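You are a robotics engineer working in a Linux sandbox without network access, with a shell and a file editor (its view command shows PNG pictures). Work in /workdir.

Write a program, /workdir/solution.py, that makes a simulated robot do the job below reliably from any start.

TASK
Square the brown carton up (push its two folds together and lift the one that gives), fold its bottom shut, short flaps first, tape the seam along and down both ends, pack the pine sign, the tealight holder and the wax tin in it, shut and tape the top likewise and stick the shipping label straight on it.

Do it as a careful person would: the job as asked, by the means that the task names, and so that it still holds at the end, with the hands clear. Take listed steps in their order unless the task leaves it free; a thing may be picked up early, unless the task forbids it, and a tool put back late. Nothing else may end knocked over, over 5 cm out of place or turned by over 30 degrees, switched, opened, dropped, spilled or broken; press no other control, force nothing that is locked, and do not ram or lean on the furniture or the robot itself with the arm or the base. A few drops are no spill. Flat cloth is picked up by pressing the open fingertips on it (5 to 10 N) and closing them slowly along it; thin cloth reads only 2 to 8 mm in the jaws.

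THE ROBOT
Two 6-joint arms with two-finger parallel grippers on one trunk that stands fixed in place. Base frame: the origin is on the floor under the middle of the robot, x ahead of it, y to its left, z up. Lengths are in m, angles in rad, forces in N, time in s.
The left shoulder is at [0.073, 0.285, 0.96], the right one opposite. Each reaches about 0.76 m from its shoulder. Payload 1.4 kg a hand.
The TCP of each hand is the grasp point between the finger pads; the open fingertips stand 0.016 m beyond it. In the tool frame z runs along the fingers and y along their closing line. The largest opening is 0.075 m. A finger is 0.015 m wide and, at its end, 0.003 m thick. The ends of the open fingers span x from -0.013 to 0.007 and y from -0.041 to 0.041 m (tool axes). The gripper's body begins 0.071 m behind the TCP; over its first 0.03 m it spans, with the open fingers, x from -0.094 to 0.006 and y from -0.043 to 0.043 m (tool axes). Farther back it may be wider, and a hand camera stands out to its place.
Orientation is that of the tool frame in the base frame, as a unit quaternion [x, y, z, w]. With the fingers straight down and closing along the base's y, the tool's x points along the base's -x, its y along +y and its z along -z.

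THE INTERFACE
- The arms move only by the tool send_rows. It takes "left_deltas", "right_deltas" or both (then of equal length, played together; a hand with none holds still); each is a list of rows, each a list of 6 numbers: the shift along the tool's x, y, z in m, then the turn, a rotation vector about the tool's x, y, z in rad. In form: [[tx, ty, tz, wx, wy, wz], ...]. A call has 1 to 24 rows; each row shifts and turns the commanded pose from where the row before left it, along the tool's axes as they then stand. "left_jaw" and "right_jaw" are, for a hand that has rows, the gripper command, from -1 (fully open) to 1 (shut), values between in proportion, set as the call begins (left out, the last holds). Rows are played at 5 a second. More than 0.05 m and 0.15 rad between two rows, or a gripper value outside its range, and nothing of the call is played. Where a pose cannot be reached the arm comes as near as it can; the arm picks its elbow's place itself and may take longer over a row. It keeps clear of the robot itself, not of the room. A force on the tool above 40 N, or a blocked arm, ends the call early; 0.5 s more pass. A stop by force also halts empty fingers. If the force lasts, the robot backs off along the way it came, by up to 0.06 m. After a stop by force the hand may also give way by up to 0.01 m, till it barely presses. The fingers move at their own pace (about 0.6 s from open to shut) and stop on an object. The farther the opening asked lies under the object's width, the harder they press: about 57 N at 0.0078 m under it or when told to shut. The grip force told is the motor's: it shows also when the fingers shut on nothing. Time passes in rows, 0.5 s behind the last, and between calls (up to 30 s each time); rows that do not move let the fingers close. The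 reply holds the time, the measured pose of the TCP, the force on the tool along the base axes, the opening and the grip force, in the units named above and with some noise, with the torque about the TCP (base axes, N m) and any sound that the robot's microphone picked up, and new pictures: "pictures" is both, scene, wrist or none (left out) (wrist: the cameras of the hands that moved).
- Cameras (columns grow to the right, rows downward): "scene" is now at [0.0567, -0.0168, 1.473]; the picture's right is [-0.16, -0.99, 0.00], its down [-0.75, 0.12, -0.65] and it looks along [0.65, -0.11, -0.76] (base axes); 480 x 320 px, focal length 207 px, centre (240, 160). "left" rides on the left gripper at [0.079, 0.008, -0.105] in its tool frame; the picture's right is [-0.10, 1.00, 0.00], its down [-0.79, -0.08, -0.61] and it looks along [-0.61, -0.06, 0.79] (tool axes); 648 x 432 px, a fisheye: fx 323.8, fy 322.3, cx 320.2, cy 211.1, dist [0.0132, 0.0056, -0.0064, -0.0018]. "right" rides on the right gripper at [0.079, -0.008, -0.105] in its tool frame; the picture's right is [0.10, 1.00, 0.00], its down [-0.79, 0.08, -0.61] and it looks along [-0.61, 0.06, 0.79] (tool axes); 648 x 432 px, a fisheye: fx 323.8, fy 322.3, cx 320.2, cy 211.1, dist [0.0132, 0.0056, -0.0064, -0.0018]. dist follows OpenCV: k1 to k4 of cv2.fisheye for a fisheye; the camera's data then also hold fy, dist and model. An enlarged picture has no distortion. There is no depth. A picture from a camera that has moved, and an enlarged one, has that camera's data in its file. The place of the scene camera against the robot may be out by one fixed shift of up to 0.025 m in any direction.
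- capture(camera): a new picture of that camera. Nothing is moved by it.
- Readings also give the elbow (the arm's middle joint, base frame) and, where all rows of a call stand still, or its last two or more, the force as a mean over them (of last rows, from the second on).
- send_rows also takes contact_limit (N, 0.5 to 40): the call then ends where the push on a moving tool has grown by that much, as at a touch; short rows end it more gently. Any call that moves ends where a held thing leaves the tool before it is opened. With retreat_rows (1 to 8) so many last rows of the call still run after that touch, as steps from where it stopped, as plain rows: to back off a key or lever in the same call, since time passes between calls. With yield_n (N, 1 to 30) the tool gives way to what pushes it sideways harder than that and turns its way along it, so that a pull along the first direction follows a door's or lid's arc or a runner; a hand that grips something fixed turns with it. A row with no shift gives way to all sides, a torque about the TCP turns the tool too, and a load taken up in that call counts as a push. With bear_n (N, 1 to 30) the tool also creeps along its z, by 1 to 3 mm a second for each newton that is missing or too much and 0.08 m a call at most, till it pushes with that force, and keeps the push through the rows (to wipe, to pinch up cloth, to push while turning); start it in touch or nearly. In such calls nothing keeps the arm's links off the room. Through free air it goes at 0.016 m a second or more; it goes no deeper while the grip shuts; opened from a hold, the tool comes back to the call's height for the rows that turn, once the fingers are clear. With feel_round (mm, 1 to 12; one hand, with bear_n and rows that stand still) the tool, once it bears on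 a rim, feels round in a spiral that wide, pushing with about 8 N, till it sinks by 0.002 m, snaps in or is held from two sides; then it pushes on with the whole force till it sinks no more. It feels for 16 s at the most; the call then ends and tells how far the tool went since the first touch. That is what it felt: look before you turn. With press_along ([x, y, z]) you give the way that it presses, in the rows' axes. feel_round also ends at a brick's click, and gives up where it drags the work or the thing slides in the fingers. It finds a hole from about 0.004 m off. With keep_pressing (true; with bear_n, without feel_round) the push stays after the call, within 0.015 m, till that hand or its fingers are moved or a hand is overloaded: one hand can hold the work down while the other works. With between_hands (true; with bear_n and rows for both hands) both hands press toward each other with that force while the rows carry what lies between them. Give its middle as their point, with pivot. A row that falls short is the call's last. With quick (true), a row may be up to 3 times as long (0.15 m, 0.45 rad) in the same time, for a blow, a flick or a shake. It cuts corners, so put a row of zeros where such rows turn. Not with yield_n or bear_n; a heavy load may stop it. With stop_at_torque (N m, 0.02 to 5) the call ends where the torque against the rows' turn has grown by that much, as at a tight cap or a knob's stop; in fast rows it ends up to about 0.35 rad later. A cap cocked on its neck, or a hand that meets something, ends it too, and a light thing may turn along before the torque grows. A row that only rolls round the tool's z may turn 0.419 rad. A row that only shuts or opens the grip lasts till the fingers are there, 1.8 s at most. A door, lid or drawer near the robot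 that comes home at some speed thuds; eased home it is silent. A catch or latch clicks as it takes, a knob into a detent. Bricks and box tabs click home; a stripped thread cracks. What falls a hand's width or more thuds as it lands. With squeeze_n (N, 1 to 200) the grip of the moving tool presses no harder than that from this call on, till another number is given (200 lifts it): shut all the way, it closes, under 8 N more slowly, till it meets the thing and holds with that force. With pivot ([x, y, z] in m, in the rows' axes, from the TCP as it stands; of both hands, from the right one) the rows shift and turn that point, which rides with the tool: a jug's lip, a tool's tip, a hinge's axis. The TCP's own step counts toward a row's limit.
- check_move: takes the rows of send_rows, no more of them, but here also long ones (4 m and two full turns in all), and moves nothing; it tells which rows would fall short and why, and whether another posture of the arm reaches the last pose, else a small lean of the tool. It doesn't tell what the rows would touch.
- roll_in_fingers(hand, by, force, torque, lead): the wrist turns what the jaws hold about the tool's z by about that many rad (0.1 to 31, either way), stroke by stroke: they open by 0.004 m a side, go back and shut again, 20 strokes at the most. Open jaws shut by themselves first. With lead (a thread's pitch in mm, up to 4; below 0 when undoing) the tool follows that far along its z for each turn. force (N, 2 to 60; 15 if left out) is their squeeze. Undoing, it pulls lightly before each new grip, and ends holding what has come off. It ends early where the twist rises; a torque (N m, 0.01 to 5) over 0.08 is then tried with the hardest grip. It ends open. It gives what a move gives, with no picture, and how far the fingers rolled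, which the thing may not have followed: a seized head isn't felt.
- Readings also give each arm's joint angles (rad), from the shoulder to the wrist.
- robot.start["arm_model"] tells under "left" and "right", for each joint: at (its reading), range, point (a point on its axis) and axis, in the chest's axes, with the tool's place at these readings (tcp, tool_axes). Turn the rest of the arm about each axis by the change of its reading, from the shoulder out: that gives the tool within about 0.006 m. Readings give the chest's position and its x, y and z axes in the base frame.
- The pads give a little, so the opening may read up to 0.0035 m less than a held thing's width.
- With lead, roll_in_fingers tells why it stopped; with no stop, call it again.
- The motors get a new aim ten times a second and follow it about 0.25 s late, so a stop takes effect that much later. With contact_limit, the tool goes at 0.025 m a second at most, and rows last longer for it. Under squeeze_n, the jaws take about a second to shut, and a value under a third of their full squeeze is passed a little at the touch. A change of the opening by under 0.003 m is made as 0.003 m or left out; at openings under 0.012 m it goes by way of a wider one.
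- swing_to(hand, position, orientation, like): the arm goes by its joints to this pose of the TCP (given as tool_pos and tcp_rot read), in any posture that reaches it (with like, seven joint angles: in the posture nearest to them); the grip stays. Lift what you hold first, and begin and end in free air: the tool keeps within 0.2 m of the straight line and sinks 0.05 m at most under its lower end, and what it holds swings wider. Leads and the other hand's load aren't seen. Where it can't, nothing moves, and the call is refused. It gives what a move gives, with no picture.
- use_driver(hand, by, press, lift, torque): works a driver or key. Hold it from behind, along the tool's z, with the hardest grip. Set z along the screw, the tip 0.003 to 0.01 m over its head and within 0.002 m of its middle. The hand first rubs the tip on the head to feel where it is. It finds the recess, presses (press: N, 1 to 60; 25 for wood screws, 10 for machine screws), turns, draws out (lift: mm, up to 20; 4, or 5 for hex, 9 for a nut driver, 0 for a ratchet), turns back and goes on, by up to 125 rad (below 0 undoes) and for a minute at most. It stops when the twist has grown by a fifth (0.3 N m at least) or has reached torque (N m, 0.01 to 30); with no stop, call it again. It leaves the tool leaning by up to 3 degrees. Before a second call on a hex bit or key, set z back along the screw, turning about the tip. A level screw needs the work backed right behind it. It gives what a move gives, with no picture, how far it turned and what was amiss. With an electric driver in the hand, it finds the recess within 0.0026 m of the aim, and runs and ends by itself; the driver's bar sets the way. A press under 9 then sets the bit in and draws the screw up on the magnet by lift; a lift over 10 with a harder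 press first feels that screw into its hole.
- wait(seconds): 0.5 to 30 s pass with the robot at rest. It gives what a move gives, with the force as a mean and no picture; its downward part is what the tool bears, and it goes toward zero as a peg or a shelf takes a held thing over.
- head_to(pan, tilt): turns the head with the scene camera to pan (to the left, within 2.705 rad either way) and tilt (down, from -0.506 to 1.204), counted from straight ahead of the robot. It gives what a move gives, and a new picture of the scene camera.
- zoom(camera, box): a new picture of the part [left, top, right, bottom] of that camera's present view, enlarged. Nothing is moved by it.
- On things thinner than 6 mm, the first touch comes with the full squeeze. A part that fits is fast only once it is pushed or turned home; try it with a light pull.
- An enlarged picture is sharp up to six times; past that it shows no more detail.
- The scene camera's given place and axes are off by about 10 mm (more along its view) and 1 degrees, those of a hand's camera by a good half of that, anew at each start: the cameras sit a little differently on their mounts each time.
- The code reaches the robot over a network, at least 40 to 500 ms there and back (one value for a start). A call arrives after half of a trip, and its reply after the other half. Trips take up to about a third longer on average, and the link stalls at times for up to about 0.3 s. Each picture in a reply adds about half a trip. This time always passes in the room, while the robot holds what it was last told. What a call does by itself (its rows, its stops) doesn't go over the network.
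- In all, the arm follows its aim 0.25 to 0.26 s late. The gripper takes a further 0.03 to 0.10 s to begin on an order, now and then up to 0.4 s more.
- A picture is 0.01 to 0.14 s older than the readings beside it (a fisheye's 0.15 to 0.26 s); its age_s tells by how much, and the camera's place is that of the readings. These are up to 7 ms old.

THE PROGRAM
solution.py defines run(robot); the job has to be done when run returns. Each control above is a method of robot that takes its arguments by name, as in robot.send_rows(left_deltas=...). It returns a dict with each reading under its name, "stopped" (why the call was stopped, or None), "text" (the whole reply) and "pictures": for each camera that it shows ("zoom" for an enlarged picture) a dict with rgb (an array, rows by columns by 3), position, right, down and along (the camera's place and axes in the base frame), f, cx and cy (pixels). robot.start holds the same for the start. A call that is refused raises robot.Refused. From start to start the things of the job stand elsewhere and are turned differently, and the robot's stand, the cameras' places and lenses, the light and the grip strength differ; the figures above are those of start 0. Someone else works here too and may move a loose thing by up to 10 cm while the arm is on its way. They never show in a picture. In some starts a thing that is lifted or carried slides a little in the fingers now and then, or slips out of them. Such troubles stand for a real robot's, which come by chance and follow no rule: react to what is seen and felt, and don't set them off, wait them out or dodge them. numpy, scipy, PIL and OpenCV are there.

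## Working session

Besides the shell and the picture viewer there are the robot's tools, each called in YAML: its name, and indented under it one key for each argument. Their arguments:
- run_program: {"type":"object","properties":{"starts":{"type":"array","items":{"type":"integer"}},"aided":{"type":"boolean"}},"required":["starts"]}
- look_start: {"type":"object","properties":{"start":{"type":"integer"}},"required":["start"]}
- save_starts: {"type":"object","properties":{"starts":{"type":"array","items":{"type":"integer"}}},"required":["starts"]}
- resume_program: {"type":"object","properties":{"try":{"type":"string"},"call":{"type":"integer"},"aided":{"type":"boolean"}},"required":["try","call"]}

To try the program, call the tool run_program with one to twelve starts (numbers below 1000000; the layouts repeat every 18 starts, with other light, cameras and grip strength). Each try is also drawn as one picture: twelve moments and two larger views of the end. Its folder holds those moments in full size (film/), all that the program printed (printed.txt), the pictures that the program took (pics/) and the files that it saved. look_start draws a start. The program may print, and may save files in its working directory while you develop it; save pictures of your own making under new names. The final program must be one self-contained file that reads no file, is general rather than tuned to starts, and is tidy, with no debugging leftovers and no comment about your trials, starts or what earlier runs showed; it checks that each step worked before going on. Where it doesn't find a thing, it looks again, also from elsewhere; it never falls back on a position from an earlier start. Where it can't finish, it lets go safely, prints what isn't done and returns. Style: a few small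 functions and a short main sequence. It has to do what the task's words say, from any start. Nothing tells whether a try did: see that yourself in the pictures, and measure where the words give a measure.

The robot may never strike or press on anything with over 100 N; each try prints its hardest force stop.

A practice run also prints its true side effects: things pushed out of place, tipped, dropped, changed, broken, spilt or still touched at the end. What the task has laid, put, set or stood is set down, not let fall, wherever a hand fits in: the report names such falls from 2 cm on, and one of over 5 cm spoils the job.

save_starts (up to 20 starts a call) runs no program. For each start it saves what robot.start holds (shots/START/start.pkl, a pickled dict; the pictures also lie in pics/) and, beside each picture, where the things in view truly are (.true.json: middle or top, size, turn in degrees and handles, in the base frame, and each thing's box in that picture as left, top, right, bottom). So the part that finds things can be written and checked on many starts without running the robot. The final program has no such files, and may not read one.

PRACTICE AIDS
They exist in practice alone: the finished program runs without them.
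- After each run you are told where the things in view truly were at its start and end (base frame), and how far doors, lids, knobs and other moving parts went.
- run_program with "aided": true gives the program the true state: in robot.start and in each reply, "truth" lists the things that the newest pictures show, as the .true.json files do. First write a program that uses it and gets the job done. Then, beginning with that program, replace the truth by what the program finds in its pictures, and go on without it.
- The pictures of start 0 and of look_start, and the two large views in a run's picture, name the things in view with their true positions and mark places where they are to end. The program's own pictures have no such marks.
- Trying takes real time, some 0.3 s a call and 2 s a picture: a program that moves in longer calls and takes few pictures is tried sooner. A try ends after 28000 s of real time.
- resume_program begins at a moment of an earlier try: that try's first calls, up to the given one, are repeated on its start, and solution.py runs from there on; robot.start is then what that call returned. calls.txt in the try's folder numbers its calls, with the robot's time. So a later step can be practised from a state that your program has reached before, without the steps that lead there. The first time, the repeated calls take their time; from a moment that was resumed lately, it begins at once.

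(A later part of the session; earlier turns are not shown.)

```bash
cd /workdir; cat dev/lib2.py dev/lib3.py
```

```text
TABLE=0.740
class Truth:
    def __init__(s,robot,pan=0.0,tilt=1.0):
        s.r=robot; s.pic=robot.head_to(pan=pan,tilt=tilt)['pictures']['scene']
    def look(s,tag=None,pt=(0.41,0.0,0.84),half=85):
        r=zoom(s.r,'scene',s.pic,pt,half); s.th={t['name']:t for t in r['truth']}
        if tag is not None: tell(r,tag)
        return s.th
    def lying(s,tag=None):
        th=s.look(tag); t=th['brown carton inside']; Y=rot(UP,t['yaw']+90)
        a=[th[n]['now'] for n in ('brown carton left wall','brown carton right wall') if n in th]
        return np.array([*t['top'][:2],TABLE])+Y[:,0]*0.045,Y,(a[0] if a else 180-th['brown carton back wall']['now'])
def fold_at(c,Y,a,r=0.15,o=0.0):
    a=np.radians(a); s=Y[:,1]
    return c-0.105*s+r*(-np.cos(a)*s+np.sin(a)*UP)+o*(-np.sin(a)*s-np.cos(a)*UP)+0.0035*UP
def ease(g,see):
    c,Y,a=see.lying('start'); f,s=Y[:,0],Y[:,1]
    RL=Y@rot([1,0,0],-5)@rot([0,1,0],-14)@rot(UP,-90)@DOWN; RR=Y@rot([1,0,0],30)@DOWN
    E=c+0.035*s-0.1255*f; C=c-0.255*s-0.035*f
    L=lambda d,z=0: tip(E+d*f+z*UP,RL)
    Q=lambda d,z=0: tip(C-d*s+z*UP,RR)
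    g.swing('left',*L(-0.015,0.08)); g.swing('right',*Q(0.012,0.1))
    g.go(left=L(-0.012,0.02),right=Q(0.012,0.02),jaw=1,rest=2)
    g.go(left=L(-0.012,-0.005),right=Q(0.012,-0.005),step=0.004,rest=1); g.show('left'); g.show('right')
    E[2]=g.end('left')[2]; C[2]=g.end('right')[2]
    g.go(left=[L(-0.012,0.007),L(0.008,0.007),L(0.008,0.007)],step=0.004,rest=1); g.show('left')
    g.go(left=[L(0.008,-0.002),(*L(0.008,0.0035),-15*UP)],step=0.003,rest=2); g.show('left')
    c,_,_=see.lying('pinned'); E=g.end('left'); c=c-0.035*f
    def pair(a,P,N=15):
        q=fold_at(c,Y,a,0.15,0.006); u=unit(E-q)
        return dict(left=(*L(0),-N*UP-0.5*P*(u-u[2]*UP)),right=(*tip(q,RR),P*u))
    g.go(right=Q(-0.004,-0.002),step=0.004)
    for a,P in ((4,4),(12,9),(22,10),(32,10)):
        g.go(**pair(a,P),step=0.006,rest=2); see.lying(a); g.show('left'); g.show('right')
    g.r.wait(seconds=5); see.lying('held')
    for a,P in ((22,5),(10,2)): g.go(**pair(a,P),step=0.008)
    g.go(left=[L(0),L(-0.02,0.06)],right=[Q(0.012,0.02),Q(0.012,0.04)],step=0.015,rest=1); see.lying('let go')
def square(g,see,shift):
    c,Y,a=see.lying(); f,s=Y[:,0],Y[:,1]
    RR=Y@rot([1,0,0],30)@DOWN
    L=lambda c,lean,d=0.003,z=0: tip(c+(0.105+d)*s+z*UP,Y@rot([1,0,0],-lean)@DOWN)
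    Q=lambda c,a,r=0.15,o=0.006: tip(fold_at(c,Y,a,r,o),RR)
    C=c-0.255*s
    g.go(left=[L(c,0,0.015,0.06),L(c,0,0.015,0.02)],right=[tip(C-0.012*s+0.04*UP,RR),tip(C-0.012*s+0.02*UP,RR)],step=0.015,rest=1)
    g.go(left=[L(c,0,0.015,-0.004),L(c,0,-0.002,-0.004)],right=[tip(C-0.012*s+0.006*UP,RR),Q(c,a,0.145)],step=0.004,rest=1); see.lying('touch')
    for a,F,k,lean in ((15,10,0,0),(30,10,0.15,0),(50,6,0.45,3),(70,4,0.8,20),(90,2,1,38)):
        c1=c-k*shift*s
        g.go(left=(*L(c1,lean,z=-0.004),-F*s),right=(*Q(c1,a,0.15 if a<60 else 0.14),F*s),step=0.008,rest=2); a1=see.lying(a)[2]; g.show('left'); g.show('right')
        if a>20 and a1<10: return
    for top in (90,105,120):
        g.go(left=(*L(c1,top-62,z=-0.004),-s),right=(*Q(c1,top,0.14),s),step=0.008,rest=3); see.lying(top)
        g.go(right=Q(c1,top-40,0.14),step=0.01,rest=3); see.lying('back')
    g.r.wait(seconds=10); see.lying('later')
    g.go(left=L(c1,45,0.04,0.05),right=Q(c1,80,0.14,0.04)); see.lying('clear')
from scipy.optimize import least_squares
def carton_fit(th):
    def model(x):
        K=Rot.from_rotvec(x[3:6]).as_matrix(); H,L,W=K.T; a=x[6]; d=-np.cos(a)*L+np.sin(a)*W; n=np.sin(a)*L+np.cos(a)*W; o=x[:3]
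        side={'front':(o-0.075*d-0.00175*W,L,0.051),'back':(o+0.075*d+0.00175*W,-L,0.051),'left':(o+0.105*L+0.00175*n,d,0.047),'right':(o-0.105*L-0.00175*n,-d,0.047)}
        r=[]
        for k,(p,ax,h) in side.items():
            t=th.get('brown carton %s wall'%k)
            if t: r+=[*(p-t['centre']),*(0.1*(H+t['axis'])),0.1*(a-np.radians(180-t['now'] if k=='back' else t['now']))]
            for e,sg in (('bottom',1),('top',-1)):
                t=th.get('brown carton %s %s flap'%(k,e))
                if t: r+=[*(p-sg*h*H-t['pivot']),*(0.1*(sg*ax-t['axis']))]
        return r+[1e-5*(a-np.pi/2)]
    best=None
    for b in (0,1.57,-1.57,3.0):
        s=least_squares(model,[0.4,0,0.82,0,b,0,1.4])
        if best is None or s.cost<best.cost: best=s
        if best.cost<2e-5: break
    x=best.x
    if best.cost>5e-5: print('poor truth fit',best.cost)
    return x[:3],Rot.from_rotvec(x[3:6]).as_matrix(),np.degrees(x[6])
def carton(s,tag=None,pt=(0.41,-0.02,0.86),half=90):
    r=zoom(s.r,'scene',s.pic,pt,half); s.th=th={t['name']:t for t in r['truth']}
    o,K,a=carton_fit(th)
    if tag is not None:
        fl=' '.join(sorted('%s=%.0f'%(''.join(w[0] for w in n.split()[2:4]),t['now']) for n,t in th.items() if n.endswith('flap') and abs(t['now'])>2))
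        print('   TRUE',tag,'o',o.round(3),'H',K[:,0].round(2),'L',K[:,1].round(2),'a %.1f'%a,fl)
    return o,K,a
def lying(s,tag=None):
    o,K,a=carton(s,tag); Y=rot(UP,np.degrees(np.arctan2(K[1,0],K[0,0])))
    c=o+0.075*np.cos(np.radians(a))*Y[:,1]; c[2]=TABLE
    return c,Y,a
Truth.carton=carton; Truth.lying=lying
def poke(h,o,Y,tau,psi,flip=1,out=0.0):
    f,s=Y[:,0],Y[:,1]; N=-SIDE[h]*s; e=np.cos(np.radians(psi))*f-np.sin(np.radians(psi))*UP
    z=np.cos(np.radians(tau))*N+np.sin(np.radians(tau))*e
    return tip(o-(0.1085+out)*N,frame(z,flip*(np.cos(np.radians(tau))*e-np.sin(np.radians(tau))*N)),(-0.011 if flip>0 else 0.005,0,0.015))
def tip_over(g,see,o,Y,o1,Y1,half,fork,psi,sign=1,P=12,off=(0,0.03),piv=(18,45,-1),fk=(18,-1)):
    pivot='left' if fork=='right' else 'right'
    def both(o,Y,th,out=0,F=0):
        q=o+Y@rot([0,1,0],sign*th)@[off[0],0,off[1]]
        return {h:(*(poke(h,q,Y,fk[0],psi+sign*th,fk[1],out) if h==fork else poke(h,q,Y,*piv,out)),-SIDE[h]*F*Y[:,1]+(0.4*UP if F else 0)) for h in SIDE}
    def way(*ps): return {h:[p[h] for p in ps] for h in SIDE}
    a=both(o+0.06*UP,Y,0,0.04)
    g.travel(**a)
    g.go(**way(both(o,Y,0,0.02)),jaw={fork:-0.5,pivot:1},rest=1)
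    g.go(**way(both(o,Y,0,-0.004)),step=0.006,rest=1)
    g.go(**way(both(o,Y,0,0,P)),step=0.006,rest=2); see.carton('squeezed'); g.show('left'); g.show('right')
    w=Rot.from_matrix(Y1@Y.T).as_rotvec()
    def at(th,clear):
        k=th/90; r=np.radians(th); p=o+(o1-o)*k; p[2]=TABLE+half[0]*np.sin(r)+half[1]*np.cos(r)+clear
        return both(p,Rot.from_rotvec(w*k).as_matrix()@Y,th,0,P)
    g.go(**way(at(0,0.025)),step=0.01,rest=1); z=see.carton('lifted')[0][2]
    if z<o[2]+0.008: return
    g.go(**way(*[at(t,0.025) for t in (15,30,45)]),step=0.012,turn=0.08,rest=1); see.carton('45')
    g.go(**way(*[at(t,0.025) for t in (60,75,90)]),step=0.012,turn=0.08,rest=1); see.carton('90'); g.show('left'); g.show('right')
    g.go(**way(at(90,-0.004)),step=0.005,rest=1); see.carton('down')
    p=np.array([*o1[:2],TABLE+half[0]])
    g.go(**way(both(p,Y1,90,0.0),both(p,Y1,90,0.025)),step=0.008,rest=1); see.carton('let go')
def travel(g,jaw=None,**goals):
    qs={h:(joints(h,*g.aim[h])[0],joints(h,*p[:2])[0]) for h,p in goals.items()}
    n=max(2,int(np.ceil(max(np.abs(b-a).max() for a,b in qs.values())/0.12)))
    return g.go(**{h:[tool_pose(h,a+(b-a)*i/n) for i in range(1,n+1)] for h,(a,b) in qs.items()},step=0.045,turn=0.14,jaw=jaw,rest=1)
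Rig.travel=travel
def standing(s,tag=None):
    o,K,a=carton(s,tag); return o,rot(UP,np.degrees(np.arctan2(K[1,1],K[0,1]))-90),a
Truth.standing=standing
def short_flaps(g,see,o,Y,top=135):
    f,s=Y[:,0],Y[:,1]
    def at(h,th,r=0.055,out=0.0,F=0):
        N=-SIDE[h]*s; t=np.radians(th); d=np.cos(t)*UP+np.sin(t)*N; n=np.sin(t)*UP-np.cos(t)*N
        P=o+0.047*UP-0.1068*N+r*d+(0.002+out)*n+0.005*f
        R=poke(h,o,Y,np.interp(th,[0,90,135],[40,50,58]),78,1)[1]
        return (*tip(P,R,(0.0,0,0.016)),-F*n)
    both=lambda *a,**k: {h:at(h,*a,**k) for h in SIDE}
    way=lambda *ps: {h:[p[h] for p in ps] for h in SIDE}
    g.travel(**both(0,0.06,0.03),jaw=1)
    g.go(**both(0,out=0.0),step=0.008,rest=1); see.carton('touch')
    for ths in ((15,30),(45,60),(75,90)):
        g.go(**way(*[both(t,F=min(3,t/15)) for t in ths]),step=0.008,rest=1); see.carton(ths[-1]); g.show('left'); g.show('right')
    g.go(**way(*[both(t) for t in (75,60,45,30)]),step=0.012,rest=1); see.carton('back')
    g.go(**way(*[both(t,F=3) for t in (45,60,75,90,105,120,top)]),step=0.01,rest=2); see.carton(top); g.show('left'); g.show('right')
    g.go(**way(*[both(t) for t in (120,105,90,75)],both(45,0.06,0.03)),step=0.012,rest=1); see.carton('back')
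def long_flaps(g,see,o,Y,F=5):
    f,s=Y[:,0],Y[:,1]
    def at(h,th,r=0.058,out=0.0,F=0,z=0):
        N=SIDE[h]*f; t=np.radians(th); d=np.cos(t)*UP+np.sin(t)*N; n=np.sin(t)*UP-np.cos(t)*N
        P=o+(0.051+z)*UP-0.0768*N+r*d+(0.002+out+0.006*np.cos(t)**4)*n+SIDE[h]*s*np.interp(th,[50,90],[0,0.02])
        R=poke(h,o,Y,42,75 if h=='left' else 85,1)[1]
        return (*tip(P,R,(0.0,0,0.016)),-F*n)
    both=lambda *a,**k: {h:at(h,*a,**k) for h in SIDE}
    way=lambda *ps: {h:[p[h] for p in ps] for h in SIDE}
    g.go(**{h:(g.aim[h][0]+0.05*UP,g.aim[h][1]) for h in SIDE})
    g.go(**both(0,out=0.015,z=0.045),jaw=1)
    g.go(**way(both(0,out=0.015),both(0)),step=0.008,rest=1); see.carton('touch')
    for ths in ((15,30),(45,60),(75,90)):
        g.go(**way(*[both(t,F=min(F,t/8)) for t in ths]),step=0.008,rest=1); see.carton(ths[-1]); g.show('left'); g.show('right')
    g.go(**both(90,F=10),step=0.008,rest=1); see.carton('hard'); g.show('left'); g.show('right')
    g.go(**way(*[both(t) for t in (75,60,45,30,15)],both(0,out=0.015)),step=0.012,rest=1); see.carton('back')
def long_flaps(g,see,o,Y):
    f,s=Y[:,0],Y[:,1]
    def at(h,th,r=0.062,out=0.0,F=0,z=0):
        N=SIDE[h]*f; t=np.radians(th); d=np.cos(t)*UP+np.sin(t)*N; n=np.sin(t)*UP-np.cos(t)*N
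        P=o+(0.051+z)*UP-0.0768*N+r*d+(0.002+out+0.012*np.cos(t)**2)*n+SIDE[h]*s*np.interp(th,[20,60],[-0.012,0.025])
        R=poke(h,o,Y,42,90,1)[1]
        return (*tip(P,R,(0.0,0,0.016)),-F*n)
    both=lambda *a,**k: {h:at(h,*a,**k) for h in SIDE}
    way=lambda *ps: {h:[p[h] for p in ps] for h in SIDE}
    g.go(**{h:(g.aim[h][0]+0.05*UP,g.aim[h][1]) for h in SIDE})
    g.go(**both(0,out=0.015,z=0.045),jaw=1)
    g.go(**way(both(0,out=0.015),both(0)),step=0.008,rest=1); see.carton('touch')
    for t,F in ((15,5),(30,7),(45,7),(60,7),(75,7),(90,9)):
        g.go(**both(t,F=F),step=0.008,rest=1); see.carton(t); g.show('left'); g.show('right')
        if min(see.th['brown carton %s bottom flap'%k]['now'] for k in ('front','back'))<t-35: raise SystemExit
def hold_pose(o,Y,h,ds,df,F,z=0.0,tau=45):
    R=poke(h,o,Y,tau,90,1)[1]
    return (*tip(o+(0.053+z)*UP+ds*Y[:,1]+df*Y[:,0],R,(0.003,0,0.016)),-F*UP)
def fetch(g,see):
    def gun():
        t=see.look(None,[0.42,0.25,0.82],70)['red tape gun']; G=rot(UP,t['yaw']); return np.array(t['centre'])+G@[0.1415,-0.0505,0],G
    G=np.eye(3); o=np.array([0.434,0.267,0.784])+[0.1415,-0.0505,0]
    nat=lambda o,G,h=0: gun_tcp(o+h*UP,G,75,False,0.215)
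    rev=lambda o,G,h=0: gun_tcp(o+h*UP,G,75,True,0.195)
    g.travel(left=nat(o,G,0.15),jaw=-0.5)
    g.go(left=[nat(o,G,0.05),nat(o,G)],step=0.02,rest=2)
    g.go(left=nat(o,G),jaw=1,rest=5); g.show('left')
    g.go(left=nat(o,G,0.04),step=0.01)
    roll=o+G@[-0.1105,0.058,0]; G2=rot(UP,-78); o2=roll+[-0.1,0.04,0]-G2@[-0.1105,0.058,0]
    G1=rot(UP,-20); o1=roll+[-0.08,0.0,0]-G1@[-0.1105,0.058,0]
    g.go(left=[nat(o1,G1,0.04),nat(o2,G2,0.04)],step=0.02,rest=2)
    g.go(left=nat(o2,G2,-0.003),step=0.006,rest=2)
    g.go(left=nat(o2,G2),jaw=-0.5,rest=4); g.go(left=nat(o2,G2,0.13))
    g.travel(left=rev(o2,G2,0.13)); o,G=o2,G2
    g.go(left=rev(o,G),step=0.015,rest=2)
    g.go(left=rev(o,G),jaw=1,rest=5); g.show('left')
    p,R=gun_tcp(np.zeros(3),np.eye(3),75,True,0.195)
    g.at['left']=R.T@(-p); g.load['left']=(4.5,R.T@(np.array([-0.125,0.045,0])-p))
    g.go(left=rev(o,G,0.2),step=0.02,rest=1)
    U=gun_tcp(np.array([0.40,0.2,0.97]),upright(heading(78),10),75,True,0.195)
    print(joints('left',*U))
    g.travel(left=U); g.go(left=U,rest=3); g.show('left')
    t=see.look(None,[0.4,0.15,0.98],110)['red tape gun']; p,R=g.pose('left'); o,G=gun_true(t,upright(heading(78),10))
    print('grip',(G.T@(p-o)).round(4).tolist(),(G.T@R).round(4).tolist())
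def long_flaps(g,see,o,Y):
    f,s=Y[:,0],Y[:,1]
    def at(h,th,F=0,r=0.062,out=0.0,z=0,ds=0.0,psi=90):
        N=SIDE[h]*f; t=np.radians(th); d=np.cos(t)*UP+np.sin(t)*N; n=np.sin(t)*UP-np.cos(t)*N
        P=o+(0.051+z)*UP-0.0768*N+r*d+(0.002+out+(0.012 if h=='right' else 0.004)*np.cos(t)**2)*n+ds*s
        return (*tip(P,poke(h,o,Y,42,psi,1)[1],(0.0,0,0.016)),-F*n)
    L=lambda F=0,**k: at('left',0,F,r=0.035,psi=50,**k)
    Q=lambda th,F=0,**k: at('right',th,F,ds=np.interp(th,[30,90],[0.015,-0.045]),**k)
    g.go(**{h:(g.aim[h][0]+0.05*UP,g.aim[h][1]) for h in SIDE})
    g.go(left=L(out=0.02,z=0.07),right=Q(0,out=0.012,z=0.03),jaw=1)
    g.go(left=[L(out=0.015),L()],right=[Q(0,out=0.015),Q(0)],step=0.008,rest=1); see.carton('touch')
    g.trim('left',UP,s); g.trim('right',UP,s); g.show('left'); g.show('right')
    along=lambda h,t: np.cos(np.radians(t))*UP+np.sin(np.radians(t))*SIDE[h]*f
    for t,F in ((15,5),(30,8),(45,9),(60,9),(75,8),(90,10)):
        g.go(left=L(F*np.cos(np.radians(t))),right=Q(t,F),step=0.008,rest=1); see.carton(t); g.show('right'); g.trim('right',along('right',t))
        if see.th['brown carton back bottom flap']['now']<t-30: raise SystemExit
    g.go(left=[L(out=0.005),at('left',0,psi=60)],right=[Q(90,16),Q(90,16)],step=0.01); g.trim('left',UP,s)
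    for t,F in ((15,5),(30,8),(45,9),(60,9),(75,8),(90,10)):
        g.go(left=at('left',t,F,psi=60+t/3,ds=np.interp(t,[30,75],[-0.005,0.015])),step=0.008,rest=1); see.carton(t); g.show('left'); g.trim('left',along('left',t))
        if see.th['brown carton front bottom flap']['now']<t-30: raise SystemExit
def long_flaps(g,see,o,Y):
    f,s=Y[:,0],Y[:,1]
    def at(h,th,F=0,r=0.062,out=0.0,z=0,ds=0.0,psi=90):
        N=SIDE[h]*f; t=np.radians(th); d=np.cos(t)*UP+np.sin(t)*N; n=np.sin(t)*UP-np.cos(t)*N
        P=o+(0.051+z)*UP-0.0768*N+r*d+(0.002+out+0.004*np.cos(t)**2)*n+ds*s
        return (*tip(P,poke(h,o,Y,42,psi,1)[1],(0.0,0,0.016)),-F*n)
    def pinch(th,back=0.0,F=(0,0,0)):
        T=rot(s,-th); R=T@poke('right',o,Y,42,90,1)[1]
        return o+0.051*UP+0.0768*f-0.045*s+T@(0.058*UP)-back*R[:,2],R,np.array(F)
    L=lambda th,F=0,**k: at('left',th,F,psi=55+th/3,ds=np.interp(th,[30,75],[0.0,0.02]),**k)
    g.go(**{h:(g.aim[h][0]+0.05*UP,g.aim[h][1]) for h in SIDE})
    g.go(left=L(0,out=0.025,z=0.04),right=pinch(0,0.055),jaw={'left':1,'right':-0.3},rest=1); g.trim('right'); g.trim('left')
    g.go(left=L(0,out=0.02),right=pinch(0),step=0.012,rest=1); g.show('right')
    g.go(right=pinch(0),jaw=1,rest=4); see.carton('pinched'); g.show('right')
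    for t in (15,30,45):
        g.go(right=pinch(t,F=-5*UP),step=0.008,rest=1); see.carton(t); g.show('right')
    g.go(right=pinch(25,F=-4*UP),left=L(0),step=0.008,rest=1); see.carton('back'); g.trim('left',UP,s)
    along=lambda h,t: np.cos(np.radians(t))*UP+np.sin(np.radians(t))*SIDE[h]*f
    for t,F in ((15,5),(30,8),(45,7),(60,6),(75,5),(90,8)):
        g.go(left=L(t,F),right=pinch(25,F=-4*UP-F*np.cos(np.radians(t))*f),step=0.008,rest=1); see.carton(t); g.show('left'); g.show('right'); g.trim('left',along('left',t))
        if see.th['brown carton front bottom flap']['now']<t-30: raise SystemExit
    g.go(right=pinch(55,F=-2*UP),step=0.01,rest=1); see.carton('far 55')
    g.go(right=pinch(40),step=0.01); g.go(right=pinch(35),jaw=-0.2,rest=2); g.go(right=pinch(30,0.06),step=0.015,rest=1); see.carton('let go')
    Q=lambda th,F=0,**k: at('right',th,F,ds=-0.04,psi=80,**k)
    g.go(right=[Q(25,out=0.02,r=0.085),Q(25,out=0.012)],jaw=1,step=0.015)
    for t,F in ((45,2),(60,3),(75,4),(90,8)):
        g.go(right=Q(t,F),step=0.008,rest=1); see.carton(t); g.show('right'); g.trim('right',along('right',t))
    if see.th['brown carton back bottom flap']['now']<80: raise SystemExit
```

```bash
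cd /workdir; for e in e14 e16 e17 e22 e24 e26 e27 e30 e31; do echo "#### $e"; cat dev/$e.py; done
```

```text
#### e14
def run(robot):
    g=Rig(robot); see=Truth(robot)
    for h in SIDE: g.swing(h,*g.pose(h))
    shift=0.14
    c,Y,a0=see.lying(); f,s=Y[:,0],Y[:,1]
    bite=0.15*np.sin(np.radians(a0))
    L=lambda c,lean,d=0.003,z=0: tip(c+(0.105+d)*s+z*UP,Y@rot([1,0,0],-lean)@DOWN)
    Q=lambda c,a,d=0,z=0: tip(fold_at(c,Y,a)-(0.009+d)*s+(z-bite)*UP,Y@rot([1,0,0],np.interp(a,[10,70],[10,0]))@DOWN)
    g.go(left=[L(c,0,0.015,0.06),L(c,0,0.015,0.02)],right=[Q(c,a0,0.012,0.04),Q(c,a0,0.012,0.02)],step=0.015,rest=1)
    g.go(left=[L(c,0,0.015,-0.003),L(c,0,-0.002,-0.002)],right=[Q(c,a0,0.012),Q(c,a0,-0.005)],step=0.004,rest=1); see.lying('touch')
    def both(a,F,lean,k=1,z=0.008):
        c1=c-k*shift*s; u=unit(fold_at(c,Y,a)-c-0.105*s)
        return dict(left=(*L(c1,lean,z=z,d=0.003-z/np.tan(np.radians(a))),F*(u-u[2]*UP)),right=(*Q(c1,a),-F*u))
    for a,F,lean,k,z in ((10,9,0,0,-0.002),(30,8,0,0,-0.002),(45,7,0,0,-0.002),(60,6,3,0,-0.002),(62,5,5,0.1,0.008),(65,5,10,0.7,0.008),(78,4,25,1,0.008),(90,4,35,1,0.008)):
        g.go(**both(a,F,lean,k,z),step=0.008,rest=1); a1=see.lying(a)[2]
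        if a1<a-20: g.show('left'); g.show('right'); return
    for top in (90,110,125):
        for a in range(90,top+1,10): g.go(**both(a,4,min(55,top-58)),step=0.008)
        g.go(**both(top,4,min(55,top-58)),rest=3); a1=see.lying(top)[2]; g.show('left'); g.show('right')
        if a1<top-30: return
        g.r.wait(seconds=10); see.lying('held')
        for a in range(top-15,20,-15):
            g.go(**both(a,0,45),step=0.01,rest=1); a1=see.lying(a)[2]
            if a1>a+8: break
        g.r.wait(seconds=10); see.lying('later')
        for a in range(a,90,15): g.go(**both(a,4,40),step=0.01)
#### e16
def run(robot):
    g=Rig(robot); see=Truth(robot)
    for h in SIDE: g.swing(h,*g.pose(h))
    pl,Rl=g.pose('left'); pr,Rr=g.pose('right')
    g.go(left=(pl+[0,0.06,0.08],Rl),right=(pr+[0,-0.02,0.06],Rr))
    g.swing('left',*tip([0.40,0.25,0.92],DOWN))
    for rep in range(3):
        c,Y,a0=see.lying('rest'); f,s=Y[:,0],Y[:,1]
        if abs(a0-90)<1.5: break
        R=Y@DOWN
        P=lambda a,z=0: fold_at(c,Y,a)+0.025*s+(0.0035+z)*UP
        g.go(right=[tip(P(a0,0.03),R),tip(P(a0,0.012),R)],rest=1)
        g.go(right=tip(P(a0,-0.005),R),step=0.004,rest=1); g.show('right'); d=g.end('right')-P(a0); print('touch',d)
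        c=c+d*[0,0,1]
        top=137+2*rep
        def at(a):
            M=0.55*min(1,max(0,a-a0)/48); r=np.radians(a); N=5
            return (*tip(P(a),R),-N*UP+s*(M/0.15+N*np.cos(r))/np.sin(r))
        g.go(right=at(a0),step=0.006)
        for a in (100,120,130,top):
            g.go(right=[at(b) for b in (a-10,a)] if a<125 else at(a),step=0.006,rest=2); see.lying(a); g.show('right')
            print('  from z',180-np.degrees(np.arcsin(min(1,(g.end('right')[2]-P(0)[2])/0.15))))
        a0=top-48
        g.go(right=[at(b) for b in (125,110,100,a0)]+[tip(P(a0,0.03),R)],step=0.008,rest=1)
    see.lying('end')
#### e17
def run(robot):
    g=Rig(robot); see=Truth(robot)
    for h in SIDE: g.swing(h,*g.pose(h))
    g.go(right=(g.pose('right')[0]+[0,-0.1,0.0],g.pose('right')[1]))
    o,K,a=see.carton('start'); Y=rot(UP,np.degrees(np.arctan2(K[1,0],K[0,0])))
    g.travel(right=poke('right',o+0.05*UP,Y,45,85,-1,0.04),jaw=-0.8)
    g.go(right=poke('right',o-0.01*UP,Y,45,85,-1,0.02))
    g.go(right=poke('right',o+[0,0.1,-0.01],Y,45,85,-1,0.0),step=0.01,rest=1)
    g.go(right=poke('right',o+[0,0.1,0.05],Y,45,85,-1,0.04))
    o,K,a=see.carton('moved'); Y=rot(UP,np.degrees(np.arctan2(K[1,0],K[0,0])))
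    tip_over(g,see,o,Y,np.array([0.40,-0.01,0]),np.eye(3),(0.127,0.0785),'right',30,off=(0,0.04),piv=(16,30,1))
#### e22
def deep(g,see,o,Y,top=178):
    f,s=Y[:,0],Y[:,1]
    def at(h,th,r=0.05,out=0.0,F=0):
        N=-SIDE[h]*s; t=np.radians(th); d=np.cos(t)*UP+np.sin(t)*N; n=np.sin(t)*UP-np.cos(t)*N
        P=o+0.047*UP-0.1068*N+r*d+(0.002+out)*n+0.005*f
        R=poke(h,o,Y,np.interp(th,[0,90,135,150,180],[40,50,58,64,89]),82,1)[1]
        return (*tip(P,R,(0.005,0,0.016)),-F*n)
    both=lambda *a,**k: {h:at(h,*a,**k) for h in SIDE}
    way=lambda *ps: {h:[p[h] for p in ps] for h in SIDE}
    g.go(**both(60),jaw=1)
    g.go(**way(*[both(t,F=3) for t in (75,90,105,120,135,150)]),step=0.01)
    for a,b in (('left','right'),('right','left')):
        g.go(**way(*[{a:at(a,t,0.045,F=4),b:at(b,150,0.045,F=4)} for t in (165,top)]),step=0.01,rest=2); see.carton(top); g.show('left'); g.show('right')
        g.go(**way(*[{a:at(a,t,0.045,F=3),b:at(b,150,0.045,F=3)} for t in (165,150)]),step=0.01)
    g.go(**way(*[both(t) for t in (135,120,105,90,75)],both(45,0.06,0.03)),step=0.012,rest=1); see.carton('back')
def long_flaps(g,see,o,Y,F=3):
    f,s=Y[:,0],Y[:,1]
    def at(h,th,r=0.06,out=0.0,F=0,z=0):
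        N=SIDE[h]*f; t=np.radians(th); d=np.cos(t)*UP+np.sin(t)*N; n=np.sin(t)*UP-np.cos(t)*N
        P=o+(0.051+z)*UP-0.0768*N+r*d+(0.002+out+0.012*np.cos(t)**2)*n+SIDE[h]*s*np.interp(th,[50,90],[0,0.02])
        R=poke(h,o,Y,42,75 if h=='left' else 85,1)[1]
        return (*tip(P,R,(0.0,0,0.016)),-F*n)
    both=lambda *a,**k: {h:at(h,*a,**k) for h in SIDE}
    way=lambda *ps: {h:[p[h] for p in ps] for h in SIDE}
    g.go(**{h:(g.aim[h][0]+0.05*UP,g.aim[h][1]) for h in SIDE})
    g.go(**both(0,out=0.015,z=0.045),jaw=1)
    g.go(**way(both(0,out=0.015),both(0)),step=0.008,rest=1); see.carton('touch')
    for ths in ((15,),(30,),(45,),(60,),(75,),(90,)):
        g.go(**way(*[both(t,F=min(F,t/15)) for t in ths]),step=0.008,rest=1); see.carton(ths[-1]); g.show('left'); g.show('right')
        if min(see.th['brown carton %s bottom flap'%k]['now'] for k in ('front','back'))<ths[-1]-35: return
    g.go(**both(90,F=7),step=0.008,rest=1); see.carton('hard'); g.show('left'); g.show('right')
def run(robot):
    g=Rig(robot); see=Truth(robot)
    for h in SIDE: g.swing(h,*g.pose(h))
    o,Y,a=see.standing('start')
    deep(g,see,o,Y)
    o,Y,a=see.standing()
    if min(see.th['brown carton %s bottom flap'%k]['now'] for k in ('left','right'))<91: return
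    long_flaps(g,see,o,Y)
#### e24
def run(robot):
    g=Rig(robot); see=Truth(robot)
    for h in SIDE: g.swing(h,*g.pose(h))
    o,Y,a=see.standing('start')
    long_flaps(g,see,o,Y)
    o,Y,a=see.standing()
    L=lambda F,z=0,ds=0.025: hold_pose(o,Y,'left',ds,-0.018,F,z)
    g.go(left=L(10),right=hold_pose(o,Y,'right',-0.04,0.012,10),step=0.008,rest=1); see.carton('a'); g.show('right')
    g.go(right=hold_pose(o,Y,'right',-0.06,0.0,12),jaw=-0.07,step=0.008,rest=2); see.carton('open'); g.show('right')
    g.go(right=hold_pose(o,Y,'right',-0.075,0.0,18),step=0.008,rest=1)
    g.go(left=[L(0),L(0,0.06,0.06)],step=0.015,rest=1); see.carton('left off'); g.show('right')
    for F in (12,8,4,16):
        g.go(right=hold_pose(o,Y,'right',-0.075,0.0,F),rest=3); see.carton(F); g.show('right')
    if min(see.th['brown carton %s bottom flap'%k]['now'] for k in ('front','back'))<80: return
    g.go(left=L(0,0.1,0.2))
    fetch(g,see); see.carton('end')
#### e26
def run(robot):
    g=Rig(robot); see=Truth(robot)
    grip=[np.array([-0.208, 0.027, -0.0012]),Rot.from_matrix([[0.9703, 0.0142, 0.2416], [0.0174, -0.9998, -0.0108], [0.2414, 0.0147, -0.9703]]).as_matrix()]
    g.at['left']=grip[1].T@(-grip[0]); g.load['left']=(4.5,grip[1].T@(np.array([-0.125,0.045,0])-grip[0]))
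    g.swing('left',*g.pose('left'))
    o,Y,a=see.standing('start'); T=Y[:,1]; top=o+0.053*UP
    def U(ds,dz,gam,F=(0,0)):
        G=upright(T,gam); return top+ds*T+dz*UP+G@grip[0],G@grip[1],F[0]*T+F[1]*UP
    def look(tag):
        p,R=g.pose('left'); ro=p+R@g.at['left']-top
        th=see.look(None,top+0.02*UP,70); K=carton_fit(th)
        print(tag,'roller s %.3f z %.3f f %.3f'%(ro@T,ro[2],ro@Y[:,0]),'F',np.round(g.last['left_force']),'carton',K[0].round(3),K[1][:,1].round(2),[round(t['now']) for n,t in th.items() if 'bottom' in n and ('front' in n or 'back' in n)])
    g.go(left=U(0.03,0.05,25),rest=2); g.trim('left'); g.go(left=U(0.0,0.025,25),step=0.01,rest=2); g.trim('left')
    g.go(left=[U(0,0.008,25),U(0,0.012,25,(0,-6))],step=0.005,rest=1)
    g.go(left=U(0.06,0.012,25,(0,-6)),step=0.01,rest=1); look('tack')
    g.go(left=[U(0.06,0.012,25),U(0.06,0.05,25)],step=0.01,rest=1); look('up 4')
    g.go(left=U(0.06,0.08,25),step=0.01,rest=1); look('up 7')
    g.go(left=U(0.08,0.11,25),step=0.01,rest=1); look('up 10')
    p,R=g.pose('right'); g.go(right=[(p+0.05*UP,R),(p+0.08*UP-0.1*T,R)],step=0.012,rest=2); look('right off')
    g.swing('right',*look_pose('right',top+[-0.08,-0.38,0.0],top-0.1*T-0.04*UP,[0,0,-1]))
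    g.go(left=[U(-0.14,0.06,0),U(-0.14,-0.05,0)],step=0.02,rest=2); g.trim('left'); g.go(left=U(-0.135,-0.05,0),rest=2); look('beside')
    g.go(left=U(-0.115,-0.05,0),step=0.004,rest=1); look('touch'); robot.capture(camera='right')
    for k in (1,2,3):
        g.go(left=U(-0.115+0.006*k,-0.05+0.015*k,0),step=0.004,rest=0); look('climb'); robot.capture(camera='right')
    g.go(left=U(-0.13,0.03,0),step=0.01,rest=1); look('off'); robot.capture(camera='right')
#### e27
def run(robot):
    g=Rig(robot); see=Truth(robot)
    grip=[np.array([-0.208, 0.027, -0.0012]),Rot.from_matrix([[0.9703, 0.0142, 0.2416], [0.0174, -0.9998, -0.0108], [0.2414, 0.0147, -0.9703]]).as_matrix()]
    g.at['left']=grip[1].T@(-grip[0]); g.load['left']=(4.5,grip[1].T@(np.array([-0.125,0.045,0])-grip[0]))
    g.swing('left',*g.pose('left'))
    p,R=g.pose('right'); g.swing('right',p+0.04*UP,R)
    o,Y,a=see.standing('start'); T=Y[:,1]; top=o+0.053*UP
    def U(ds,dz,gam,F=(0,0)):
        G=upright(T,gam); return top+ds*T+dz*UP+G@grip[0],G@grip[1],F[0]*T+F[1]*UP
    def look(tag):
        p,R=g.pose('left'); ro=p+R@g.at['left']-top
        th=see.look(None,top+0.02*UP,70); K=carton_fit(th)
        print(tag,'roller s %.3f z %.3f f %.3f'%(ro@T,ro[2],ro@Y[:,0]),'F',np.round(g.last['left_force']),'carton',K[0].round(3),K[1][:,1].round(2),[round(t['now']) for n,t in th.items() if 'bottom' in n and ('front' in n or 'back' in n)])
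    g.swing('right',*look_pose('right',top+[-0.08,-0.38,0.0],top-0.1*T-0.04*UP,[0,0,-1]))
    g.go(left=[U(-0.14,0.03,5),U(-0.14,-0.04,5)],step=0.02,rest=2); g.trim('left'); g.go(left=U(-0.135,-0.045,5),rest=2); look('beside')
    g.go(left=U(-0.115,-0.045,5),step=0.004,rest=1); look('touch'); robot.capture(camera='right')
    for k in (1,2,3):
        g.go(left=U(-0.115+0.008*k,-0.045+0.012*k,5),step=0.004,rest=0); look('climb'); robot.capture(camera='right')
    g.go(left=U(-0.13,0.01,5),step=0.01,rest=1); look('off'); robot.capture(camera='right')
#### e30
def run(robot):
    g=Rig(robot)
    g.travel(left=([0.22,0.5,1.0],rot(UP,50)@DOWN),right=([0.22,-0.5,1.0],rot(UP,-50)@DOWN))
    pic=robot.head_to(pan=0,tilt=1.0)['pictures']['scene']
    def look(tag,pt=None):
        r=zoom(robot,'scene',pic,g.end('left') if pt is None else pt,40)
        print(tag,g.end('left').round(3),g.last['left_finger_gap'],[(t['centre'],t['yaw'],t['tilt'],t['foot_top_z']) for t in r['truth'] if 'shipping' in t['name']])
    def hand(P,az,p):
        u=heading(az); z=np.cos(np.radians(p))*u-np.sin(np.radians(p))*UP
        return tip(P,frame(z,np.cross(u,UP)))
    P=np.array([0.460,0.407,0.831])
    p,R=hand(P,0,42)
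    g.travel(left=(p-0.05*R[:,2]+0.02*UP,R),jaw=0.1); g.go(left=(p-0.03*R[:,2],R),rest=1); g.trim('left')
    g.go(left=(p,R),step=0.008,rest=2,pictures='wrist'); look('at')
    g.go(left=(p,R),jaw=1,rest=5,pictures='wrist'); look('shut')
    g.go(left=(p+[-0.02,0,0.04],R),step=0.008,rest=1); look('peel')
    g.go(left=(p+[-0.05,0,0.14],R),step=0.015,rest=1,pictures='wrist'); look('up')
    g.swing('right',*look_pose('right',np.array([0.27,-0.14,0.86]),np.array([0.43,0.0,0.78]),[0,0,-1]))
    z0=0.7505; F=np.array([0.43,-0.10,z0]); at=lambda a,p,L=0.1,z=0: hand(F+L*np.array([0,np.cos(np.radians(a)),np.sin(np.radians(a))])+z*UP,-90,p)
    g.travel(left=at(50,35,z=0.08)); g.go(left=at(50,35,z=0.02),rest=1); g.trim('left'); look('over',F); robot.capture(camera='right')
    g.go(left=at(50,35,z=-0.002),step=0.006,rest=2); look('touch',F); robot.capture(camera='right')
    g.go(left=[at(35,35),at(20,35)],step=0.006,rest=2); look('20',F); robot.capture(camera='right')
    g.go(left=at(3,35),step=0.006,rest=2); look('3',F); robot.capture(camera='right')
    g.go(left=at(3,35),jaw=0.7,rest=3); look('open',F); robot.capture(camera='right')
    g.go(left=at(3,35,L=0.125,z=0.003),step=0.005,rest=2); look('out',F); robot.capture(camera='right')
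    g.go(left=at(3,35,L=0.16,z=0.04),step=0.01,rest=2); look('away',F); robot.capture(camera='right')
#### e31
import pickle
def run(robot):
    g=Rig(robot); data=[]
    park={h:([0.22,0.5*SIDE[h],1.0],rot(UP,50*SIDE[h])@DOWN) for h in SIDE}
    g.travel(**park,jaw=1)
    r=robot.head_to(pan=0,tilt=1.0); pic=r['pictures']['scene']
    def snap(tag,pt,half):
        r=zoom(robot,'scene',pic,pt,half*pic['f']/np.linalg.norm(np.array(pt)-pic['position']))
        data.append(dict(tag=tag,pic=r['pictures']['zoom'],truth=r['truth'],pose={h:g.pose(h) for h in SIDE})); return {t['name']:t for t in r['truth']}
    data.append(dict(tag='all',pic=pic,truth=r['truth']))
    th=snap('carton',[0.4,-0.03,0.75],0.25); snap('gun',[0.45,0.33,0.78],0.22); snap('goods',[0.42,-0.42,0.76],0.2)
    t=th['brown carton inside']; Y=rot(UP,t['yaw']+90); c=np.array([*t['top'][:2],TABLE])+Y[:,0]*0.045-0.075*Y[:,1]
    snap('carton',c,0.18)
    for h in SIDE:
        for k,(tau,psi,flip,d) in enumerate([(40,70,1,[0.05,0.06,0.04]),(60,90,1,[0.05,0.06,0.04]),(20,40,-1,[0.05,0.0,0.12]),(42,90,1,[0.0,-0.03,0.17]),(40,40,1,[0.03,0.05,0.04])]):
            P=c+np.array(d)*[1,SIDE[h],1]; P[0]=np.clip(P[0],0.36,0.46); p,R=tip(P,poke(h,P,np.eye(3),tau,psi,flip)[1])
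            if joints(h,p,R)[1]<0.05: continue
            g.travel(**{h:(p,R)}); g.go(**{h:(p,R)},rest=2); snap((h,k),P,0.08)
        g.travel(**{h:park[h]})
    pickle.dump(data,open('data.pkl','wb'))
    robot.head_to(pan=2.5,tilt=-0.4)
```

```bash
cd /workdir; cat dev/vis.py dev/t1.py dev/col.py; cat dev/mk.sh dev/p.sh dev/last.sh; ls runs | tail -20; ls shots | head -30
```

```text
import cv2
class View:
    """A picture, its camera, and maps that tell how well an edge of each direction fits at each pixel."""
    def __init__(s,pic,turn=np.eye(3),shift=np.zeros(3)):
        s.rgb=pic['rgb']; s.f=pic['f']; s.mid=np.array([pic['cx'],pic['cy']])-0.5
        s.eye=np.array(pic['position'])+shift; s.axes=turn@np.column_stack([pic['right'],pic['down'],pic['along']])
        x=cv2.GaussianBlur(np.log(s.rgb.astype(np.float32)+10),(0,0),1.0)
        s.tone=np.dstack([x.mean(2),2*(x[...,0]-x[...,1]),1.5*(x[...,1]-x[...,2])])
        gy,gx=np.gradient(s.tone,axis=(0,1))
        g=np.array([np.linalg.norm(gx*np.sin(a)-gy*np.cos(a),axis=2) for a in np.arange(12)*np.pi/12])
        e=(g/(g+0.03)-np.roll(g/(g+0.03),6,0)).astype(np.float32)
        s.maps=[np.array([cv2.GaussianBlur(cv2.dilate(m,np.ones((k,k))),(0,0),b) for m in e]) for k,b in((5,2.0),(1,0.9))]
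    def project(s,P):
        d=(np.asarray(P)-s.eye)@s.axes
        return s.mid+s.f*d[...,:2]/d[...,2:]
    def at_height(s,uv,z):
        d=s.axes@[*((np.asarray(uv)-s.mid)/s.f),1]
        return s.eye+d*(z-s.eye[2])/d[2]
    def fit(s,P,T,fine=True):
        """Edge evidence at points P of a model whose edges run along T there."""
        a=s.project(P); d=s.project(P+0.002*T)-a; m=s.maps[int(fine)]
        k=np.round(np.arctan2(d[...,1],d[...,0])*12/np.pi).astype(int)%12
        c=np.clip(a,0,np.array(m.shape[:0:-1])-1.001); i=c.astype(int); u,v=i[...,0],i[...,1]; fu,fv=(c-i)[...,0],(c-i)[...,1]
        e=(m[k,v,u]*(1-fu)+m[k,v,u+1]*fu)*(1-fv)+(m[k,v+1,u]*(1-fu)+m[k,v+1,u+1]*fu)*fv
        return np.where((c==a).all(-1),e,0)
def outline(faces,eye,lines=(),pitch=0.008):
    """Points and directions along those edges of the parallelograms (corner, side, side) that are seen from eye."""
    F=np.array(faces,float).reshape(-1,3,3); P=[]; T=[]
    for a,d in [e for o,u,v in F for e in((o,u),(o+v,u),(o,v),(o+u,v))]+list(lines):
        n=max(1,int(np.linalg.norm(d)/pitch)); P+=[a+d*(i+0.5)/n for i in range(n)]; T+=[unit(d)]*n
    P,T=np.array(P),np.array(T); seen=np.ones(len(P),bool); ray=eye-P
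    for o,u,v in F:
        n=np.cross(u,v); t=((o-P)@n)/(ray@n+1e-15); uv=(P+t[:,None]*ray-o)@np.linalg.pinv(np.array([u,v]))
        seen&=~((t>0.002)&(uv>0).all(1)&(uv<1).all(1))
    keep=np.unique(np.round(P[seen]/0.005),axis=0,return_index=True)[1]
    return P[seen][keep],T[seen][keep]
def climb(score,x,step,rounds=5):
    x=np.array(x,float); step=np.diag(step); best=score(x[None])[0]
    moves=np.array([a*u+b*v for i,u in enumerate(step) for v in step[:i] for a in(-1,1) for b in(-1,1)]+[*step,*-step])
    for k in range(rounds):
        for _ in range(12):
            v=score(x+moves*0.5**k)
            if v.max()<=best: break
            best=v.max(); x=x+moves[v.argmax()]*0.5**k
    return x,best
def placed(X,P,T):
    R=Rot.from_euler('z',X[:,2:3],degrees=True).as_matrix().transpose(0,2,1)
    return P@R+np.c_[X[:,:2],0*X[:,0]][:,None],T@R
def tube(a,flaps=(0,)*8):
    """Faces of the carton in its own axes (bottom to top, along the seam, across it), about its middle."""
    H,L,W=np.eye(3); a=np.radians(a); d=-np.cos(a)*L+np.sin(a)*W; n=np.sin(a)*L+np.cos(a)*W; out=[]
    for i,(mid,run,o,h) in enumerate(((-0.075*d,0.21*L,-W,0.051),(0.075*d,0.21*L,W,0.051),(0.105*L,0.15*d,n,0.047),(-0.105*L,0.15*d,-n,0.047))):
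        c=mid+0.003*o-run/2; out.append((c-h*H,run,2*h*H))
        for e,sg in enumerate((-1,1)):
            t=np.radians(flaps[4*e+i]); out.append((c+sg*h*H+0.015*run,0.97*run,0.075*(sg*np.cos(t)*H-np.sin(t)*o)))
    return np.array(out)
def lying_faces(a,flaps=(0,)*8):
    F=tube(a,flaps); r=np.radians(a); F[:,0]+=[0,-0.075*np.cos(r),TABLE+0.0035+0.075*np.sin(r)]
    return F
def draw(v,P,name=None):
    im=cv2.resize(v.rgb,None,fx=2,fy=2,interpolation=cv2.INTER_CUBIC)
    for u in v.project(P): cv2.circle(im,tuple(int(k) for k in np.round((u+0.5)*2-0.5)),1,(0,255,255),-1)
    if name: cv2.imwrite(name,im[...,::-1])
    return im
import pickle,glob,sys,time
for f in ('lib0','lib1','lib2','lib3','vis'): exec(open('/workdir/dev/%s.py'%f).read())
def true_cam(D):
    obs=[]
    for d in D:
        if d['tag']=='carton':
            th={t['name']:t for t in d['truth']}; o,K,a=carton_fit(th); Y=rot(UP,np.degrees(np.arctan2(K[1,0],K[0,0]))); c=o+0.075*np.cos(np.radians(a))*Y[:,1]; c[2]=0
            v=View(d['pic']); P,T=outline(lying_faces(2),Y.T@(v.eye-c)); obs.append((v,P@Y.T+c,T@Y.T)); piv=c+TABLE*UP
        for t in d['truth']:
            if d['tag'] in('gun','goods') and t['name'] in('shipping label','black work board','red work board'):
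                Y=rot(UP,t['yaw']); a,b=t['size'][:2]; c=np.array([*t['centre'][:2],t['foot_top_z'][1]-(0.001 if 'label' in t['name'] else 0)]); v=View(d['pic'])
                obs.append((v,*outline([(c-Y@[a/2,b/2,0],a*Y[:,0],b*Y[:,1])],v.eye)))
    def score(X,fine):
        R=Rot.from_rotvec(X[:,3:]).as_matrix().transpose(0,2,1)
        return sum(v.fit((P-piv)@R+piv+X[:,None,:3],T@R,fine).sum(1) for v,P,T in obs)/sum(len(o[1]) for o in obs)
    G=np.array([[x,y,z,0,0,0] for x in np.arange(-0.06,0.061,0.006) for y in np.arange(-0.06,0.061,0.006) for z in (-0.02,0,0.02)])
    x=G[score(G,0).argmax()]; x,_=climb(lambda X:score(X,0),x,[0.004]*3+[0.01]*3,3); x,b=climb(lambda X:score(X,1),x,[0.002]*3+[0.006]*3,4)
    R=Rot.from_rotvec(x[3:]).as_matrix(); eye=obs[0][0].eye
    return R.T,R.T@(eye-piv-x[:3])+piv-eye,b,obs
if __name__=='__main__':
  ims=[]
  for r in sorted(glob.glob('runs/064*')):
    D=pickle.load(open(r+'/data.pkl','rb')); t0=time.time(); turn,shift,b,obs=true_cam(D)
    print(r,'turn',np.degrees(Rot.from_matrix(turn).as_rotvec()).round(2),'shift',(shift*1000).round(),'score %.2f'%b,'%.1fs'%(time.time()-t0))
    row=[]
    for d in D:
        if isinstance(d['tag'],tuple) and (d['tag'][1]==2 or d['tag'][0]=='right' and d['tag'][1] in(0,3,4)):
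            v=View(d['pic'],turn,shift); p,R=d['pose'][d['tag'][0]]
            im=draw(v,np.array([p+R@[x,0,0.016] for x in(-0.011,-0.003,0.004)]+[p+R@[-0.003,0,0.006]])); u=(v.project(p+R@[-0.003,0,0.016])*2).astype(int)
            row.append(cv2.getRectSubPix(im,(200,160),(float(u[0]),float(u[1]))))
    ims.append(np.hstack((row+[row[0]*0]*5)[:5])); mmpp=np.linalg.norm(p-v.eye)/v.f*500
  print('mm per px',mmpp); cv2.imwrite('pics/a.png',np.vstack(ims)[...,::-1])
exec(open('/workdir/dev/lib0.py').read()); exec(open('/workdir/dev/lib1.py').read())
def line(a,b,r,n): return [(*(a+(b-a)*k),r) for k in np.linspace(0,1,n)]
def arm_balls(h,p,R,gap=0.0):
    q,m=joints(h,p,R); yaw,q2,q3,q4=q[:4]; u=heading(np.degrees(yaw)); fore=np.pi/2-q2-q3; pitch=q4-fore
    j2=np.array([0.06,0.3*SIDE[h],0.96])+0.02*u; j3=j2+0.264*(np.sin(q2)*u+np.cos(q2)*UP)
    fd=np.cos(fore)*u+np.sin(fore)*UP; fn=-np.sin(fore)*u+np.cos(fore)*UP; j4=j3+0.245*fd+0.06*fn
    j5=p-0.1662*R[:,2]-0.044*R[:,0]; x0=-np.sin(pitch)*u-np.cos(pitch)*UP
    T=lambda x,y,z: p+R@[x,y,z]
    B=line(j2,j3,0.042,6)+line(j3+0.06*fn,j4,0.037,8)+line(j4,j5+0.035*x0,0.035,3)+line(j5,j5-0.03*x0,0.035,2)+line(j5,T(-0.044,0,-0.1),0.03,3)
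    for sx in (-0.08,-0.044,-0.008):
        for sy in (-0.035,0,0.035): B.append((*T(sx,sy,-0.085),0.016))
    for sg in (-1,1):
        B+=line(T(-0.044,sg*(0.034+gap/2),-0.068),T(-0.02,sg*(0.008+gap/2),-0.025),0.014,3)
    B+=[(*T(0.085,0,-0.112),0.022),(*T(0.04,0,-0.12),0.01)]
    return np.array(B),m
def gun_balls(roller,G):
    P=lambda n,mt,a=0: roller+G@[n,mt,a]
    B=line(P(-0.165,0.0335),P(-0.282,0.0335),0.016,6)+line(P(-0.02,0.015),P(-0.06,0.03),0.028,2)
    B+=[(*P(-0.1105+0.028*np.cos(k),0.058+0.028*np.sin(k)),0.03) for k in np.arange(8)*np.pi/4]
    return np.array(B)
def gapof(A,B): return (np.linalg.norm(A[:,None,:3]-B[None,:,:3],axis=2)-A[:,None,3]-B[None,:,3]).min()
def plate(B):
    B=B[6:] if len(B)>30 else B
    return (np.hypot(np.maximum(B[:,0]-0.15,0),np.maximum(np.maximum(0.86-B[:,2],B[:,2]-0.893),0))-B[:,3]).min()
def leaflet(B,foot,yl=-0.09):
    dx=np.maximum((foot+0.27*(np.minimum(B[:,2],1.005)-0.74)-B[:,0])*0.96,0); dy=np.maximum(np.abs(B[:,1]-yl)-0.24,0); dz=np.maximum(B[:,2]-1.005,0)
    return (np.sqrt(dx**2+dy**2+dz**2)-B[:,3]).min()
def selfgap(B): return gapof(B[:4],B[17:])
cd /workdir; cat dev/lib0.py dev/lib1.py dev/lib2.py $(ls dev/lib3.py 2>/dev/null) dev/$1.py > solution.py; python3 -m py_compile solution.py
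cd /workdir; cat $(ls -d runs/* | tail -1)/printed.txt | cut -c1-${1:-220}
# usage: last.sh cols scale [glob]
cd /workdir; d=$(ls -d runs/* | tail -1); echo $d; python3 dev/mont.py pics/a.png ${1:-4} ${2:-0.8} $d/pics/${3:-*zoom.png}
053_start1
054_start1
055_start1
056_start1
057_start1
058_start1
059_start1
060_start10
060_start14
060_start15
060_start16
061_start1
062_start1
063_start1
064_start0
064_start11
064_start14
064_start17
064_start3
064_start4
0
1
10
11
12
13
14
15
16
17
2
3
4
5
6
7
8
9
```

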